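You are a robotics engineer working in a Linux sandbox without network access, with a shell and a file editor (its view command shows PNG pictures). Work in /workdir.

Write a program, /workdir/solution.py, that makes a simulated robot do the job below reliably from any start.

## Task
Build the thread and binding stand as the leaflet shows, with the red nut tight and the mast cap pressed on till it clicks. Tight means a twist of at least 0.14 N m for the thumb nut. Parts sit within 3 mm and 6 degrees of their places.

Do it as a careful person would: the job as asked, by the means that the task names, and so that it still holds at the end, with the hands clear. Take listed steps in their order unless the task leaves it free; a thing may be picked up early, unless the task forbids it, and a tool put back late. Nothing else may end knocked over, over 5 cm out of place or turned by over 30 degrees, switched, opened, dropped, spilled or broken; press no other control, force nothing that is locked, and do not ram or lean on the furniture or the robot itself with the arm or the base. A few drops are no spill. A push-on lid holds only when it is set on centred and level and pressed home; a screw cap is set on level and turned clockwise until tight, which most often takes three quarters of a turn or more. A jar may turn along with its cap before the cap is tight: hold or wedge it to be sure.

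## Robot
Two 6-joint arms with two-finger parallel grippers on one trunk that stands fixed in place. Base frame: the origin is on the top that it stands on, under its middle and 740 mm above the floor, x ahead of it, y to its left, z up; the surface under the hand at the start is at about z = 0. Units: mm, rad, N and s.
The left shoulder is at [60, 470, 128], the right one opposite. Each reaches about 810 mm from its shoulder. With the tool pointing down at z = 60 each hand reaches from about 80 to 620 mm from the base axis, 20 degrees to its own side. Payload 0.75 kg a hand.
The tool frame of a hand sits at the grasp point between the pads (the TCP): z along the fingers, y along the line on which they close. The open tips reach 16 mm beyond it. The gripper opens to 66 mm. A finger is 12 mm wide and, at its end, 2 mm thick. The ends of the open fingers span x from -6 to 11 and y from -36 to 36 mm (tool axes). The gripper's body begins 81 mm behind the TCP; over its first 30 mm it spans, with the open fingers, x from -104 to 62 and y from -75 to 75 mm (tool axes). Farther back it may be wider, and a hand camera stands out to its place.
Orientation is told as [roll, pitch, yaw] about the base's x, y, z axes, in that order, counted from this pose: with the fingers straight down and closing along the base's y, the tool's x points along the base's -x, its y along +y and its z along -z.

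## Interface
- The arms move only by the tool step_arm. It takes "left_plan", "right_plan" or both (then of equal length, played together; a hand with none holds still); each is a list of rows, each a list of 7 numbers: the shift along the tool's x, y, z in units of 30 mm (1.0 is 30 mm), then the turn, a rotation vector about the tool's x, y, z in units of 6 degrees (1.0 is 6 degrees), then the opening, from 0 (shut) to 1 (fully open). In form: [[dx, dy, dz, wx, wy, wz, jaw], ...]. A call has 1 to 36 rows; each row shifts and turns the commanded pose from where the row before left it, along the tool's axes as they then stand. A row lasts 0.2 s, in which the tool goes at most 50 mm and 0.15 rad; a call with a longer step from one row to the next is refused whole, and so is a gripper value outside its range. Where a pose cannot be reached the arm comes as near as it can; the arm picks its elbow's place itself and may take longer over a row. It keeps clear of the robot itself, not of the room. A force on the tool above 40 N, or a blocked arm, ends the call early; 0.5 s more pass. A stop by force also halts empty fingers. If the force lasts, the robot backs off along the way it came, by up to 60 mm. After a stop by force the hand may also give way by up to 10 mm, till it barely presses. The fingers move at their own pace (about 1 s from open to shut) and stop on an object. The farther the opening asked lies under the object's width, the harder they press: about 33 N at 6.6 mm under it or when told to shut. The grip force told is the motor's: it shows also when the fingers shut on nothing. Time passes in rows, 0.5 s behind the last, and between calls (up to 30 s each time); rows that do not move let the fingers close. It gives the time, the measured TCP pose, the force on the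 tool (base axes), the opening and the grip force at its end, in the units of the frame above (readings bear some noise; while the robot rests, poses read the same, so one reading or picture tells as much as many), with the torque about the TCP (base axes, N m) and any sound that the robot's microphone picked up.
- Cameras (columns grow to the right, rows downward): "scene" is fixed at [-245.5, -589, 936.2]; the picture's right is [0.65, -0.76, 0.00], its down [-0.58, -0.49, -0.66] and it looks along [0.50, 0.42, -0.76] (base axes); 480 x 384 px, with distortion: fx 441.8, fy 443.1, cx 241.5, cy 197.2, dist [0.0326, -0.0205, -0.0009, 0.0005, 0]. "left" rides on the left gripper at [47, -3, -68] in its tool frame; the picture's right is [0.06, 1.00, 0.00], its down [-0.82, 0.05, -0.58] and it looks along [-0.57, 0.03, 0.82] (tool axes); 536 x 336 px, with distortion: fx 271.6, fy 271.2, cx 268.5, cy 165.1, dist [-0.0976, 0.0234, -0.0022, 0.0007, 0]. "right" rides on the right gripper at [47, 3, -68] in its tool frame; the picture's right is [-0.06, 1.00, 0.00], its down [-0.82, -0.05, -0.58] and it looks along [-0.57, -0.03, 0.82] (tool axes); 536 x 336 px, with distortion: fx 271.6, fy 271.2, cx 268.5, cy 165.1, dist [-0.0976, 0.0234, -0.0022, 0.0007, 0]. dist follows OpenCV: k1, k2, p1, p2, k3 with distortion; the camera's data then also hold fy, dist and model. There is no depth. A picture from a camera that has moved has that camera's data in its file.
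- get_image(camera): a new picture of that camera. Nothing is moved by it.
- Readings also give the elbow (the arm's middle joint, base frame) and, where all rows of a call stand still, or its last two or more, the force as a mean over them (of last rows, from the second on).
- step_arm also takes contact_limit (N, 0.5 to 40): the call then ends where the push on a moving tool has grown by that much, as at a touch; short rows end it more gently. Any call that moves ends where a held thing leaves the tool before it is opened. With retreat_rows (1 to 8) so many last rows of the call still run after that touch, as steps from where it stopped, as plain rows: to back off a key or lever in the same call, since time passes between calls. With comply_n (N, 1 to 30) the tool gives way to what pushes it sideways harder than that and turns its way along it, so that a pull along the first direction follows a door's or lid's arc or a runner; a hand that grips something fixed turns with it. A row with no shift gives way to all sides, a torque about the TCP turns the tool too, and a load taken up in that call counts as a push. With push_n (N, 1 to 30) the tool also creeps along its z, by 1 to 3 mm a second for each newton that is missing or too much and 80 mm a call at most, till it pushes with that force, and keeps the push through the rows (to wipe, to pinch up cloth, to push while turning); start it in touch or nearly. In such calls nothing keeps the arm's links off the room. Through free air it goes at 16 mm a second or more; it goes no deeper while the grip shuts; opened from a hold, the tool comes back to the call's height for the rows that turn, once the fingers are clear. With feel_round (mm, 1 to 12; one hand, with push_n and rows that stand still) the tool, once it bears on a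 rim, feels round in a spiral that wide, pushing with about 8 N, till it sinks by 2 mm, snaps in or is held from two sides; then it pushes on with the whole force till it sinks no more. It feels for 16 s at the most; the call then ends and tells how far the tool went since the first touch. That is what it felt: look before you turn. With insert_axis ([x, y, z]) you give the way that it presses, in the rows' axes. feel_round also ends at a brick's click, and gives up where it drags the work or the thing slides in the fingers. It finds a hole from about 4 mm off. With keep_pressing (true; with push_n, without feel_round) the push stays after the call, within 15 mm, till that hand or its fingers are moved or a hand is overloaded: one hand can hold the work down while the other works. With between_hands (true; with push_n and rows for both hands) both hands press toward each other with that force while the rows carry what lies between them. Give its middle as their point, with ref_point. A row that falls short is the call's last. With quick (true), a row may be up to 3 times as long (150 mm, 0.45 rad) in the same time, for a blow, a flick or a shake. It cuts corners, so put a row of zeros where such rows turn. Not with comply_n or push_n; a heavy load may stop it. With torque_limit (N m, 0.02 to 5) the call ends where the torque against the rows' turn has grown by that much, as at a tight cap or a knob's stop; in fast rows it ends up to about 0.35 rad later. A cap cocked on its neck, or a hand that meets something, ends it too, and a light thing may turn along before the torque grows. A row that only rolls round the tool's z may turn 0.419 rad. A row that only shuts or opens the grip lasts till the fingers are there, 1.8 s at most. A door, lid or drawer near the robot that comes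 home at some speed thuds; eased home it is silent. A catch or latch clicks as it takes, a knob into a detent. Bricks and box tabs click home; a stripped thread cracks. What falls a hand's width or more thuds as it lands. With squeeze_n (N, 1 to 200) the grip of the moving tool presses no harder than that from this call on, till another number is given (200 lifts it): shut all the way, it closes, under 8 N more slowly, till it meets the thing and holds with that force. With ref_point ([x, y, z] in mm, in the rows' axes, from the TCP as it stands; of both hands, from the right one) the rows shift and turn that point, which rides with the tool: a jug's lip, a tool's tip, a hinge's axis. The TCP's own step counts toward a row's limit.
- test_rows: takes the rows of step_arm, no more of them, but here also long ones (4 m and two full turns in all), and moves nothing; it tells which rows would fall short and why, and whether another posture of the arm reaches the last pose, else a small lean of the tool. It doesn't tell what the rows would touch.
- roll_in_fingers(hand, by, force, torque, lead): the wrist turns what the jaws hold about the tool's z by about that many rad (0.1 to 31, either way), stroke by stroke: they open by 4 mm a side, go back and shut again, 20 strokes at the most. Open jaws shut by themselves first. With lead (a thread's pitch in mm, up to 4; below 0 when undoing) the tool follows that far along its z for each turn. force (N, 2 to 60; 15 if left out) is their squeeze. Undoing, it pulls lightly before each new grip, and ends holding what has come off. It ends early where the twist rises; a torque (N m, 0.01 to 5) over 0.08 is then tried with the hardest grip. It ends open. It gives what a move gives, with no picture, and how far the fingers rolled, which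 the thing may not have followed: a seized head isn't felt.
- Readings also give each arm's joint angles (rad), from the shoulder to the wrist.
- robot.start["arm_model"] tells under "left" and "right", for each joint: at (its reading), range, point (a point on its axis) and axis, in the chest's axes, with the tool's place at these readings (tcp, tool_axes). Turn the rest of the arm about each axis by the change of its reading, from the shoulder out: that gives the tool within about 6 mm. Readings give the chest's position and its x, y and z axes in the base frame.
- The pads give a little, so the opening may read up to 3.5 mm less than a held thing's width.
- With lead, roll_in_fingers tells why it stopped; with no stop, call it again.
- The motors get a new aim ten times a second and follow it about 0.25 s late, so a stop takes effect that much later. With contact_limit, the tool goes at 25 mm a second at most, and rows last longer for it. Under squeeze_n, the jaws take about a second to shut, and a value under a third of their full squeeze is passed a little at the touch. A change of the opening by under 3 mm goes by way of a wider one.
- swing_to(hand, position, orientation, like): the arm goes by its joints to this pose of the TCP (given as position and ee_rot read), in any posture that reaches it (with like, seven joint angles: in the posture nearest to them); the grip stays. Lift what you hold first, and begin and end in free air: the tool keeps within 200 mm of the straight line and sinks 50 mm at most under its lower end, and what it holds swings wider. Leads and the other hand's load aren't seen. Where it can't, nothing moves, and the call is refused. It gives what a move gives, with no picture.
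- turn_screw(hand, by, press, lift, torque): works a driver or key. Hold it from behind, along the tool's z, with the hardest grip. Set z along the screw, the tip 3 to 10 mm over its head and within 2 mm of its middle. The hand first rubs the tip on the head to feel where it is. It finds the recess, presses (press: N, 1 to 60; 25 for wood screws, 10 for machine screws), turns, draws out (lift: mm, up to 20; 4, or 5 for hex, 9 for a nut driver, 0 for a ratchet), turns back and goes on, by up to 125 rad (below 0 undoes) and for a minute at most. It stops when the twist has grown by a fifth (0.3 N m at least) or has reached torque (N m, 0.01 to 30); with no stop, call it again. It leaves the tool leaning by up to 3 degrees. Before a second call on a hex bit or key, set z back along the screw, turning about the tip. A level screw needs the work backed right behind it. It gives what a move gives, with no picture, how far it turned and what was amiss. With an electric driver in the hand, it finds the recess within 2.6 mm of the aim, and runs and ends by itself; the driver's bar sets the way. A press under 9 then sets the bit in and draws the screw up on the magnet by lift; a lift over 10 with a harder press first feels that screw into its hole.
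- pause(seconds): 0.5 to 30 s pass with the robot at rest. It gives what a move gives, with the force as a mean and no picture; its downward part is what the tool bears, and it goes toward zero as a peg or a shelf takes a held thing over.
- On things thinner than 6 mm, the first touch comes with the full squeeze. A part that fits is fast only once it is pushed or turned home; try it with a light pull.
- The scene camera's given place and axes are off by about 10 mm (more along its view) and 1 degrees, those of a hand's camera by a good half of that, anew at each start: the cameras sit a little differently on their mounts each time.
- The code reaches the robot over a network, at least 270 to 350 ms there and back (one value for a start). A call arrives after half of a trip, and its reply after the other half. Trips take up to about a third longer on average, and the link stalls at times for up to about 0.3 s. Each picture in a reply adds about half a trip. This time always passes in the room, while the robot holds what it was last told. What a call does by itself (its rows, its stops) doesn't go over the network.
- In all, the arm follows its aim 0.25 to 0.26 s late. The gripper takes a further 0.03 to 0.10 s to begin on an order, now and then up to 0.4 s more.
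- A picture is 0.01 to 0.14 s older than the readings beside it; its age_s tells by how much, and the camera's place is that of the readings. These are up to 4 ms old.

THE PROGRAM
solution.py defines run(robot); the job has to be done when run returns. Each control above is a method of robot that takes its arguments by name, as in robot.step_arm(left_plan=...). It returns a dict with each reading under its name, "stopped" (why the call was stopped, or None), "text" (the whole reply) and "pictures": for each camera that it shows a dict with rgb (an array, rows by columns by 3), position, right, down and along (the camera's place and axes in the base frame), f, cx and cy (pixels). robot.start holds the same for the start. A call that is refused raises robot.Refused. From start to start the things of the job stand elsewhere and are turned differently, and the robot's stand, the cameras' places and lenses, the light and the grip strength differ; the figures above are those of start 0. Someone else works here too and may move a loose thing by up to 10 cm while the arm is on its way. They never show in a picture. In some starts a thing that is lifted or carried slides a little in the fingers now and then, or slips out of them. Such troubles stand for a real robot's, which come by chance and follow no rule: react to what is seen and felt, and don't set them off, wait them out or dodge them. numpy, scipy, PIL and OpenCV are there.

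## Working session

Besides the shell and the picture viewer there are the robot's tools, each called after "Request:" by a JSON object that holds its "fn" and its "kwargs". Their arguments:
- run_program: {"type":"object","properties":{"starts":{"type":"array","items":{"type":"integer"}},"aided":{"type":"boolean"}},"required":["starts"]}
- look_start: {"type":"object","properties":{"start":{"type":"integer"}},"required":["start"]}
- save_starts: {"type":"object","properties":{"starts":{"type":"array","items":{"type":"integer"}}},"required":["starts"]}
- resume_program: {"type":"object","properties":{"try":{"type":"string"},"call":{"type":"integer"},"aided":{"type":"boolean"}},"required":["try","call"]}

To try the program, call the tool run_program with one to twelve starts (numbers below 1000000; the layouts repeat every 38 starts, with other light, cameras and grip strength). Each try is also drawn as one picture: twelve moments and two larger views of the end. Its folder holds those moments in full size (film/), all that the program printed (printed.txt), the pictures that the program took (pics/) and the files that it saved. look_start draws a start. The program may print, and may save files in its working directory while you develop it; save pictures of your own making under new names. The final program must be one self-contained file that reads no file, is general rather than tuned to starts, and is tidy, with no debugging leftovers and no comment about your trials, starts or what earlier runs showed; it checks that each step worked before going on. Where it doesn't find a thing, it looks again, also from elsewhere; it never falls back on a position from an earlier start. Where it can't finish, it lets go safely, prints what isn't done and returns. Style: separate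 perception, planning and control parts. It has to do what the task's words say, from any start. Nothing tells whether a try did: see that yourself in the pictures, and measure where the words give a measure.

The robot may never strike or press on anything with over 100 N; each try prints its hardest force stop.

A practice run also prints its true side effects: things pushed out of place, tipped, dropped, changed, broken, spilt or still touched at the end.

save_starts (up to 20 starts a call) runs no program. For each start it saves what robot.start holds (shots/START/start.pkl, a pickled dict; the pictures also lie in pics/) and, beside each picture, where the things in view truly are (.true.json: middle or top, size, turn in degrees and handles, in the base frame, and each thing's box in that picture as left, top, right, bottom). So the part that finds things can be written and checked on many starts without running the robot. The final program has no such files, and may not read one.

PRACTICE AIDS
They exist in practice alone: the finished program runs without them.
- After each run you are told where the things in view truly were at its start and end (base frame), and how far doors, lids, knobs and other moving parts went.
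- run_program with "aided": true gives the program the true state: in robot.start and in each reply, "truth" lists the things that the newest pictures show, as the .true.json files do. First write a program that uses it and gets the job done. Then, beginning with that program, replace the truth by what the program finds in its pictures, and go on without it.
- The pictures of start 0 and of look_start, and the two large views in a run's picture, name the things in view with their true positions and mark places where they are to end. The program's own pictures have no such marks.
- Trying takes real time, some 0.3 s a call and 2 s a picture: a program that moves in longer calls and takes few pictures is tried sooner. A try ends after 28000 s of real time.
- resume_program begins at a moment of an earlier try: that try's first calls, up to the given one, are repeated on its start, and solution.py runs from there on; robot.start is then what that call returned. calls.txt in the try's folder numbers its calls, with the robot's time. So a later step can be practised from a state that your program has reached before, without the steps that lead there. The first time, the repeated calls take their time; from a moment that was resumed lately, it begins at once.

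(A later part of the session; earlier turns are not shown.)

View /workdir/v/a.png

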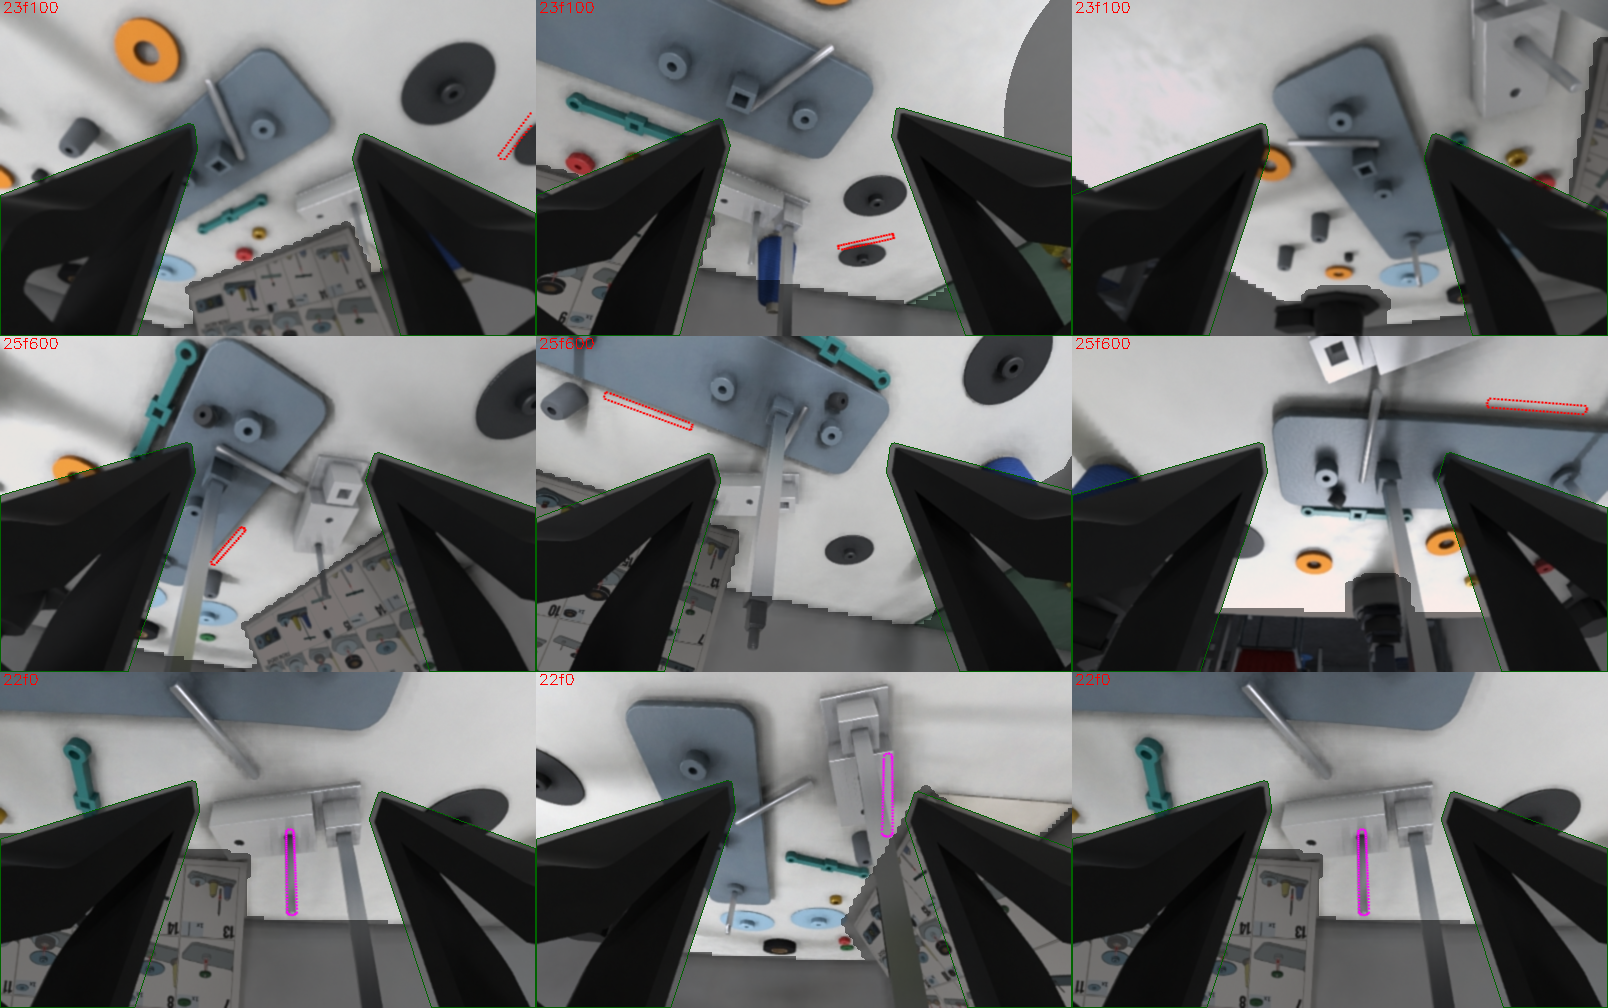

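```bash
cd /workdir; wc -l src/*.py; cat src/39_fallen.py
```

```text
   165 src/10_basics.py
   285 src/20_shapes.py
   236 src/30_camera.py
   172 src/35_world.py
   410 src/38_scene.py
   224 src/39_fallen.py
   107 src/50_space.py
   163 src/55_grips.py
    44 src/58_views.py
   240 src/70_control.py
    61 src/80_survey.py
   375 src/85_skills.py
   161 src/90_job.py
  2643 total


# ======================================================================================
# Perception 4: a part that has fallen, and may lie in any pose and on top of other things
# ======================================================================================

Find = namedtuple("Find", "pose sure")


def turned_over(kind):
    """Turns a part end for end about its middle."""
    return pose(2 * SHAPES[kind].centre, about(0, np.pi))


def spot_values(image, pixels):
    spots = np.clip(np.rint(pixels).astype(int), 0, np.array(image.shape[1::-1]) - 1)
    return image[spots[..., 1], spots[..., 0]]


class StraySearch:
    """Searches pictures from several sides for a part that no known thing accounts for.
    Its trial poses are those of the part's middle."""

    REACH, HIGHEST = 260.0, 45.0        # how far from the spot the part may lie, and how high up

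    def __init__(self, world, pictures, kind, spot):
        self.pictures, self.kind, self.shape, self.spot = pictures, kind, SHAPES[kind], spot * (1, 1, 0)
        self.solids = [(thing.shape, thing.pose) for thing in world.things if not thing.is_glimpse and thing.kind != "leaflet"]
        self.screens, self.random = world.screens(), np.random.default_rng(0)
        self.corners = np.array([(TABLE[0][0], world.walls[1] + 12), (world.walls[0] - 12, TABLE[1][1])])
        self.hull = np.unique(np.vstack([hull[::1 + len(hull) // 48] for hull in self.shape.hulls]), axis=0) - self.shape.centre
        self.marks = {picture: self.mark(picture) for picture in pictures}

    def on_table(self, points):
        return ((points[..., :2] > self.corners[0]) & (points[..., :2] < self.corners[1])).all(axis=-1)

    def telling(self, picture):
        """The pixels that show the table or something that the part may lie on."""
        table = picture.mask_where(lambda rays: self.on_table(picture.eye - rays * picture.eye[2] / np.minimum(rays[:, 2:], -1e-3)))
        return table > picture.blocked | picture.arm_silhouette() | picture.screened(self.screens)

    def grounded(self, frames):
        """The poses at heights that can be, and how unlikely each of them is."""
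        lowest = (frames[:, 2, :3] @ self.hull.T).min(axis=1) + frames[:, 2, 3]
        allowed = np.clip(lowest, 0, self.HIGHEST)
        return shifted(frames, np.outer(allowed - lowest, UP)), 0.002 * allowed

    def narrow(self, frames, step, swing):
        """A random search that narrows in on a few distinct poses; returns them with their merits, best first."""
        for scale, count in zip(np.geomspace(1, 0.12, 12), np.geomspace(24, 5, 12)):
            frames, doubt = self.grounded(frames)
            merit = sum(self.merit(picture, frames) for picture in self.pictures) - doubt
            marks = np.hstack([frames[:, :3, 3], 0.8 * self.shape.radius * frames[:, :3, 2]])
            groups, pool = [], np.argsort(-merit)
            while len(pool) and len(groups) < count:
                alike = norm(marks[pool] - marks[pool[0]]) < 6 + 0.5 * self.shape.radius
                groups.append(pool[alike][:4])
                pool = pool[~alike]
            best = [(merit[group[0]], frames[group[0]]) for group in groups]
            parents = frames[np.concatenate(groups)]
            jumps = self.random.normal(0, scale, (2, 40 * len(parents), 3)) * self.random.uniform(0.3, 1, (40 * len(parents), 1))
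            jumps = pose(jumps[0] * step, Rotation.from_rotvec(jumps[1] * swing).as_matrix())
            frames = np.vstack([parents, np.repeat(parents, 40, axis=0) @ jumps])
        return best

    def polish(self, middle, loose):
        """Fits a pose to the edges in all pictures; returns how well they bear it out, and the part's pose.
        `loose` tells how far it may be off along and about the base axes."""
        frame, blur = middle @ pose(-self.shape.centre), np.diag(np.square([0.5] * 3 + [0.005] * 3))
        for share, reaches in ((1, (6, 4)), (0.7, (4, 3)), (0.4, (3, 2)), (0.2, (2, 1.5))):
            carry = twist_at(-frame[:3, :3] @ self.shape.centre)
            spread = carry @ np.diag(np.square(share * np.array(loose))) @ carry.T
            fits = [Fit(picture, self.shape, frame, spread + blur, self.solids + self.screens) for picture in self.pictures]
            fits = [fit for fit in fits if fit.refine(reaches)]
            terms = sum((np.linalg.solve(np.eye(6) + fit.weight @ blur, np.c_[fit.weight, fit.pull]) for fit in fits), np.zeros((6, 7)))
            change = spread @ np.linalg.solve(np.eye(6) + terms[:, :6] @ spread, terms[:, 6])
            frame = pose(frame[:3, 3] + change[:3], turn(change[3:]) @ frame[:3, :3])
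        return sum(fit.match * fit.share for fit in fits) / (0.4 + sum(fit.share for fit in fits)), frame

    def likeliest(self, options):
        """Of (match, pose) options; a part that falls mostly stays right way up, with its foot near the spot."""
        self.options = options
        return max(options, key=lambda option: option[0] + 0.3 * min(option[1][2, 2] + 0.35, 0) + 0.02 * option[1][2, 2]
                   - 3e-4 * norm(option[1][:3, 3] - self.spot))


class ColourSearch(StraySearch):
    """Looks for the pose whose silhouettes cover the most of the part's colour and run along edges."""

    SURE = 0.48

    def mark(self, picture):
        """Per pixel: 1 where it may show the part, below 0 where it does not, 0 where it cannot tell."""
        colour = colour_mask(picture, self.kind)
        marks = np.where(colour, 1.0, -0.7)
        for solid, frame in self.solids:
            area = grown(picture.silhouette(solid.hulls, frame), 2) > 0
            if area.any():
                tints = picture.shades[area][:, :2]
                unlike = norm(tints - COLOURS[self.kind][:2]) < norm(tints - np.median(tints, axis=0)) - 0.02
                marks[area] = np.where(colour[area] & unlike, 1, -0.7 if solid is SHAPES["deck"] else -0.2)
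        return np.float32(marks * self.telling(picture))

    def covered(self, picture, outline, sides):
        """The sum of the marks inside each outline, taken row by row between its sides."""
        pitch = np.ptp(outline[..., 1], axis=1) / 16
        rows = outline[..., 1].min(axis=1)[:, None] + pitch[:, None] * np.arange(0.5, 16)
        shares = (rows[..., None] - outline[:, None, :, 1]) / (sides[:, None, :, 1] + 1e-9)
        columns = (outline[:, None, :, 0] + shares * sides[:, None, :, 0]) * ((shares >= 0) & (shares < 1))
        sums = np.pad(self.marks[picture], 1).cumsum(axis=1)
        left, right = (spot_values(sums, np.stack([(columns * (sign * sides[:, None, :, 1] > 0)).sum(axis=2) + 0.5, rows + 1], axis=-1))
                       for sign in (-1, 1))
        return (right - left).sum(axis=1) * pitch

    def merit(self, picture, frames):
        angles = np.linspace(0, 2 * np.pi, 20, endpoint=False)
        corners = picture.project(self.hull @ np.swapaxes(frames[:, :3, :3], 1, 2) + frames[:, None, :3, 3])
        outermost = (np.c_[np.cos(angles), np.sin(angles)] @ np.swapaxes(corners, 1, 2)).argmax(axis=2)
        outline = np.take_along_axis(corners, outermost[..., None], axis=1)
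        sides = np.roll(outline, -1, axis=1) - outline
        pixels = outline + np.reshape([0.15, 0.5, 0.85], (3, 1, 1, 1)) * sides
        edges = np.maximum(picture.edge_quality(pixels, sides[..., ::-1] * (-1, 1) / (norm(sides)[..., None] + 1e-9), True), 0)
        edges *= spot_values(grown(np.uint8(self.marks[picture] > 0), 3), pixels)
        size = np.sort(self.shape.high - self.shape.low)[1:] * picture.focal[0] / norm(picture.eye - self.spot)
        return self.covered(picture, outline, sides) / size.prod() + 0.35 * (edges.mean(axis=0) * norm(sides)).sum(axis=1) / size.sum()

    def best(self):
        """The likeliest way that the part lies, or None."""
        span = np.arange(-self.REACH, self.REACH, 5.0)
        grid = self.spot + np.stack(np.meshgrid(span, span, np.arange(5, self.HIGHEST + self.shape.centre[2], 6.0)), axis=-1).reshape(-1, 3)
        grid = grid[self.on_table(grid)]
        star = 0.6 * self.hull[::len(self.hull) // 9]
        seeds = grid[np.argsort(0.003 * grid[:, 2] - votes(self.pictures, self.marks, star, pose(grid)))[:600]]
        tilts = self.random.integers(0, 2, 6000) * np.pi / 2 + self.random.normal(0, 0.12, 6000)
        turns = about(2, self.random.uniform(0, 2 * np.pi, 6000)) @ about(1, tilts)
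        size = min(self.shape.radius, 45)
        guesses = self.narrow(pose(np.repeat(seeds, 10, axis=0), turns), 12, 12 / size)
        self.guesses = guesses
        if guesses[0][0] < 0.25:
            return None
        trials = [trial for merit, middle in guesses if merit > 0.6 * guesses[0][0]
                  for trial in (middle, middle @ pose(rotation=about(0, np.pi)), pose(middle[:3, 3], about(2, yaw_of(middle))))]
        match, frame = self.likeliest([self.polish(trial, [4] * 3 + [4 / size] * 3) for trial in trials])
        return Find(frame, True) if match > self.SURE else Find(guesses[0][1] @ pose(-self.shape.centre), False)


class PoleSearch(StraySearch):
    """Bare steel has no colour of its own: looks for a grey strip between two edges that are sharper than a shadow's."""

    SURE = 0.5

    def __init__(self, *arguments):
        super().__init__(*arguments)
        self.stations = np.linspace(-1, 1, 32) * self.shape.centre[2]
        self.ground = np.zeros((1600, 1000), np.float32)
        hulls = [to_world(frame, hull) for solid, frame in self.solids for hull in solid.hulls]
        for hull in sorted((hull for hull in hulls if hull[:, 2].max() < 60), key=lambda hull: hull[:, 2].max()):
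            cv2.fillConvexPoly(self.ground, cv2.convexHull(np.int32(hull[:, :2] - self.corners[0])), hull[:, 2].max())
        top, bottom = grown(self.ground, 16), -grown(-self.ground, 5)
        self.shaded = np.where(top - bottom > 8, top + 7, 0)        # up to where a rim and its shadow look like a pole

    def mark(self, picture):
        """The pixels in which an edge would be news."""
        known = np.zeros_like(picture.blocked)
        for solid, frame in self.solids:
            points = to_world(frame, Fit(picture, solid, frame, np.eye(6), self.solids).local)
            known[tuple(np.rint(picture.project(points)).astype(int).T[::-1])] = 1
        return self.telling(picture) > grown(known, 3)

    def grounded(self, frames):
        """Lays each pole on the highest points under it to either side of its middle, if those are near."""
        heights = spot_values(self.ground, frames[:, None, :2, 3] + self.stations[:, None] * frames[:, None, :2, 2] - self.corners[0])
        slopes = (heights[:, None, 16:] - heights[:, :16, None]) / (self.stations[16:] - self.stations[:16, None])
        middles = (heights[:, :16, None] - slopes * self.stations[:16, None]).reshape(len(frames), -1) + self.shape.high[0]
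        slope = np.clip(slopes.reshape(len(frames), -1)[np.arange(len(frames)), middles.argmax(axis=1)], -1, 1)
        laid = pose(np.c_[frames[:, :2, 3], middles.max(axis=1)],
                    about(2, np.arctan2(frames[:, 1, 2], frames[:, 0, 2])) @ about(1, np.arccos(slope)))
        near = np.abs(laid[:, 2, 3] - frames[:, 2, 3]) + np.abs(slope - frames[:, 2, 2]) * self.stations[-1] < 14
        return np.where(near[:, None, None], laid, super().grounded(frames)[0]), 0.15 * len(self.pictures) * ~near

    def merit(self, picture, frames):
        axis = frames[:, None, :3, 3] + self.stations[:, None] * frames[:, None, :3, 2]
        across = np.cross(frames[:, :3, 2], frames[:, :3, 3] - picture.eye)
        across /= norm(across)[:, None]
        across *= 4 if self.kind == "pin" else 6 * np.abs(np.einsum("ki,kij->kj", across, frames[:, :3, :2])).sum(axis=1)[:, None]
        flanks = picture.project(np.stack([axis - across[:, None], axis + across[:, None]]))
        along = np.gradient(flanks[0], axis=1)
        news = spot_values(self.marks[picture], flanks)
        normals = along[..., ::-1] * (-1, 1) / (norm(along)[..., None] + 1e-9)
        outward = normals * np.sign(((flanks - flanks[::-1]) * normals).sum(axis=-1))[..., None]
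        sharp = picture.edge_quality(flanks, normals, True) - np.maximum(picture.edge_quality(flanks + 3.5 * outward, normals, True), 0)
        edges = np.maximum(sharp, 0) * news
        tint = norm(spot_values(picture.shades, flanks.mean(axis=0))[..., :2])
        worth = edges.mean(axis=0) + np.sqrt(edges.prod(axis=0)) - 0.25 - np.clip(10 * (tint - 0.08), 0, 0.6)
        clear = axis[..., 2] > spot_values(self.shaded, axis[..., :2] - self.corners[0])
        return (worth * picture.shows(axis) * clear * news.any(axis=0) * np.minimum(norm(along), 2) / 2).mean(axis=1)

    def lines(self, picture):
        """The rays through both ends of the longest straight edges that are news."""
        found = cv2.createLineSegmentDetector(quant=1.2).detect(np.uint8(np.clip(picture.image.mean(axis=2), 0, 255)))[0]
        ends = (np.zeros(4) if found is None else found).reshape(-1, 2, 2)
        length = norm(ends[:, 1] - ends[:, 0]) * spot_values(self.marks[picture], np.linspace(ends[:, 0], ends[:, 1], 9)).mean(axis=0)
        return picture.rays(ends[np.argsort(-length)[:40]]).reshape(-1, 2, 3)

    def best(self):
        """The likeliest way that the pole lies, or None."""
        rays, spans = {picture: self.lines(picture) for picture in self.pictures}, [np.zeros((0, 2, 3))]
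        for first, second in permutations(self.pictures, 2):
            planes = np.cross(rays[second][:, 0], rays[second][:, 1])
            reach = (planes @ (second.eye - first.eye)) / (rays[first] @ planes.T + 1e-9)
            spans.append((first.eye + np.einsum("aeb,aei->abei", reach, rays[first])).reshape(-1, 2, 3))
        spans = np.vstack(spans)
        spans = spans[((np.abs(spans[..., 2] - 35) < 42) & (norm(spans - self.spot) < 1.5 * self.REACH)).all(axis=1)]
        if not len(spans):
            return None
        along = spans[:, 1] - spans[:, 0]
        turns = about(2, np.arctan2(along[:, 1], along[:, 0])) @ about(1, np.arctan2(norm(along[:, :2]), along[:, 2]))
        shifts = [(2, y * self.shape.high[1], z * self.stations[-1]) for y in (-1, 0, 1) for z in (-0.6, -0.3, 0, 0.3, 0.6)]
        frames = (pose(spans.mean(axis=1), turns)[:, None] @ pose(shifts)).reshape(-1, 4, 4)
        guesses = self.narrow(frames, (2.5, 2.5, 0.3 * self.stations[-1]), 2 / self.stations[-1])
        self.guesses = guesses
        merit, middle = guesses[0]
        frame = self.likeliest([self.polish(middle @ pose(rotation=about(0, angle)), [3, 3, 0.1, 0.002, 0.002, 0.02]) for angle in (0, np.pi)])[1]
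        return Find(frame, merit > self.SURE * len(self.pictures)) if merit > 0.6 else None
```

```bash
cd /workdir; cat src/90_job.py; cat mkfinal.sh mk.sh; ls exp dev
```

```text
# ======================================================================================
# The job
# ======================================================================================

SKILLS = {"blue cone": Centring, "yellow cone": Centring, "nut": Screwing, "cap": Capping}


class Job:
    ATTEMPTS = 8
    SEARCH_GRID = [np.array([x, y, 0.0]) for x in (110, 330, 550) for y in range(-600, 601, 240)]

    def __init__(self, robot):
        self.world = World(robot.start)
        self.hands = {side: Hand(robot, self.world, side) for side in SHOULDERS}

    def look_round(self, spot, sides):
        """Pictures of a spot on the table from so many sides, which the hands take in turn where they can."""
        points = np.array([(x, y, 15) for x in (-50, 0, 50) for y in (-50, 0, 50)]) + spot * (1, 1, 0)
        hands, pictures = sorted(self.hands.values(), key=lambda hand: norm(SHOULDERS[hand.side] - spot)), []
        for _ in range(sides):
            sights = [(spot - picture.eye) * (1, 1, 0) / norm((spot - picture.eye)[:2]) for picture in pictures]
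            for hand in hands:
                rest(self.hands[OTHER[hand.side]])
                hand.jaw = 0.0 if hand.held else 1.0
                if hand.go_to_one_of(vantages(self.world, hand.side, points, (), avoid=sights, **TOP_VIEW)):
                    pictures.append(hand.picture())
                    self.world.absorb(pictures[-1])
                    break
            hands.reverse()
        return pictures

    def search_near(self, kind, spot):
        """Looks round a spot, then round whatever there may be the missing thing, till it is found or ruled out."""
        for _ in range(3):
            pictures = self.look_round(spot, 3)
            if kind == "rack":
                self.world.find_rack(pictures)
            if not self.world.misses(kind) or kind in ("base", "rack") or len(pictures) < 2:
                return
            find = (PoleSearch if kind in POLES else ColourSearch)(self.world, pictures, kind, spot).best()
            note('stray', kind, spot, find and (find.sure, to_world(find.pose, SHAPES[kind].centre), find.pose[:3, 2]))
            if not find:
                return
            watched, spot = spot, to_world(find.pose, SHAPES[kind].centre)
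            if find.sure and norm((spot - watched)[:2]) < 70:
                return self.world.add_fallen(kind, find.pose)

    def search(self, kind):
        """Looks for a missing thing where it was last seen or glimpsed, then all over the table."""
        world = self.world
        leads = [world.last_seen[kind]] if kind in world.last_seen else []
        leads += [thing.position for thing in world.all(kind) if thing.is_glimpse]
        centre = leads[0] if leads else np.array([300.0, 0, 0])
        for spot in leads + sorted(self.SEARCH_GRID, key=lambda spot: norm(spot - centre)):
            if world.misses(kind):
                self.search_near(kind, spot)
        if world.misses(kind) and not world.loose(kind):
            raise Lost(f"no {kind} is found")

    def plan(self, seat):
        """A carry for the seat's part, and the spot on the table where it ends if one hand cannot do it."""
        world, kind, target = self.world, seat.step.kind, seat.at(seat.step.seat)
        things = world.all(kind, "seat") or world.loose(kind)
        for _ in range(25):
            carries = [plan_carry(world, thing, thing.pose, target, seat.drop) for thing in things]
            carry, spot = max(filter(None, carries), key=lambda option: option.merit, default=None), None
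            if not carry and kind not in POLES:
                relays = (plan_relay(world, thing, target, seat.drop) for thing in things)
                carry, spot = next(filter(None, relays), (None, None))
            if not carry:
                break
            note('carry', carry.side, carry.merit, carry.thing.position, carry.grip[2, 3], tilt_of(carry.grip @ pose(rotation=TOOL_DOWN)) * 57, spot is not None and spot[:2, 3])
            rest(self.hands[OTHER[carry.side]])
            if body_allows(self.hands[carry.side], carry.thing, carry.grip):
                return carry, spot
        raise Setback(f"the {kind} is out of reach")

    def fetch(self, seat):
        """Takes a part for the seat, by way of the table if need be; returns the hand that holds it."""
        for _ in range(3):
            self.search(seat.step.kind)
            carry, spot = self.plan(seat)
            hand = self.hands[carry.side]
            take(hand, carry.thing, carry.grip)
            if spot is None:
                return hand
            set_on_table(hand, spot)
        raise Setback(f"the {seat.step.kind} cannot be brought to the stand")

    def mount(self, step):
        self.search("base")
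        if not self.world.all("base", "stand"):
            self.world.detail_base()
        self.search("rack")
        seat = Seat(self.world, step)
        hand = next((hand for hand in self.hands.values() if hand.held), None) or self.fetch(seat)
        watcher = self.hands[OTHER[hand.side]]
        rest(watcher)
        SKILLS.get(step.kind, Fitting)(hand, watcher, seat).carry_out()

    def put_aside(self, hand):
        rest(self.hands[OTHER[hand.side]])
        for spot in free_spots(self.world, hand.held):
            with suppress(NoWay):
                return set_on_table(hand, spot)

    def draw_off(self, hand, step):
        """Lifts the held part clear of its seat."""
        seat = Seat(self.world, step)
        offset = seat.offset(hand.held)
        if norm(offset[:2]) < 15 and offset[2] < step.gates[0] + 10:
            hand.slide(holding_pose(hand, seat.at(step.gates[0] + OVERHEAD)), 6, free=False)

    def recover(self, step):
        """Frees the hands after a setback; a part is put down to be taken anew, only a pole stays in the hand."""
        for pin in self.world.all("pin", "table"):      # it may be easier to take by its other end
            self.world.forget(pin)
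            self.world.add_fallen("pin", pin.pose @ turned_over("pin"))
        for hand in self.hands.values():
            if hand.held:
                hand.play(hand.still(4))
                hand.check_hold()
                if self.world.all("base", "stand"):
                    self.draw_off(hand, step)
                if hand.held.kind not in POLES:
                    self.put_aside(hand)

    def carry_out(self, step):
        """Mounts a step's part, trying again after setbacks; raises the last one if that does not help."""
        for _ in range(self.ATTEMPTS):
            try:
                return self.mount(step)
            except Setback as setback:
                trouble = setback
                note('SETBACK', setback)
            with suppress(Setback):
                self.recover(step)
        raise trouble

    def clear_hands(self):
        for hand in self.hands.values():
            with suppress(Setback):
                if hand.held:
                    self.put_aside(hand)
            with suppress(Setback):
                rest(hand)


def run(robot):
    job, to_do = Job(robot), list(STEPS)
    try:
        survey(job.world, list(job.hands.values()))
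        while to_do:
            job.carry_out(to_do[0])
            del to_do[0]
        print("The stand is built, with the nut tight and the cap clicked on.")
    except (Setback, Lost, robot.Refused) as trouble:
        print(f"Stopped because {trouble}. Not mounted: {', '.join(step.kind for step in to_do)}.")
    job.clear_hands()
#!/bin/bash
# builds the final solution.py: the sources without their development lines
cd /workdir; cat src/[0-9]*.py | grep -v -E '^\s*note\(|picture\.fits\.append|self\.(options|guesses) = (options|guesses)$' | sed -e 's/self.other_arm, self.fits = camera, opening, other_arm, \[\]/self.other_arm = camera, opening, other_arm/' > solution.py
python -m py_compile solution.py && python -m pyflakes solution.py 2>/dev/null; grep -n -E 'note\(|\.fits|self\.guesses' solution.py; wc -l solution.py
#!/bin/bash
# mk.sh experiment until [run checkpoint]: builds solution.py for development
cd /workdir; cat src/[0-9]*.py dev/wrap.py exp/tools.py exp/$1.py > solution.py
echo "UNTIL=$2" >> solution.py
if [ -n "$3" ]; then echo "RESUME=('$3','$4')" >> solution.py; grep "CHECKPOINT $4 " runs/$3/trace.txt; else echo "RESUME=None" >> solution.py; fi
python -m py_compile solution.py
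dev:
ba4.pkl
c.py
cal.pkl
ed.py
edit.py
f1.py
f2.py
f3.py
fl.py
geo.py
j.py
kin.py
lib.py
m.py
mask_left.npy
mask_right.npy
p1.py
p2.py
p3.py
p4.py
par.sh
sv.py
t1.py
wrap.py
z.py

exp:
e1.py
e10.py
e11.py
e2.py
e3.py
e4.py
e5.py
e6.py
e7.py
e8.py
e9.py
mini.py
small.py
survey.py
tools.py
```

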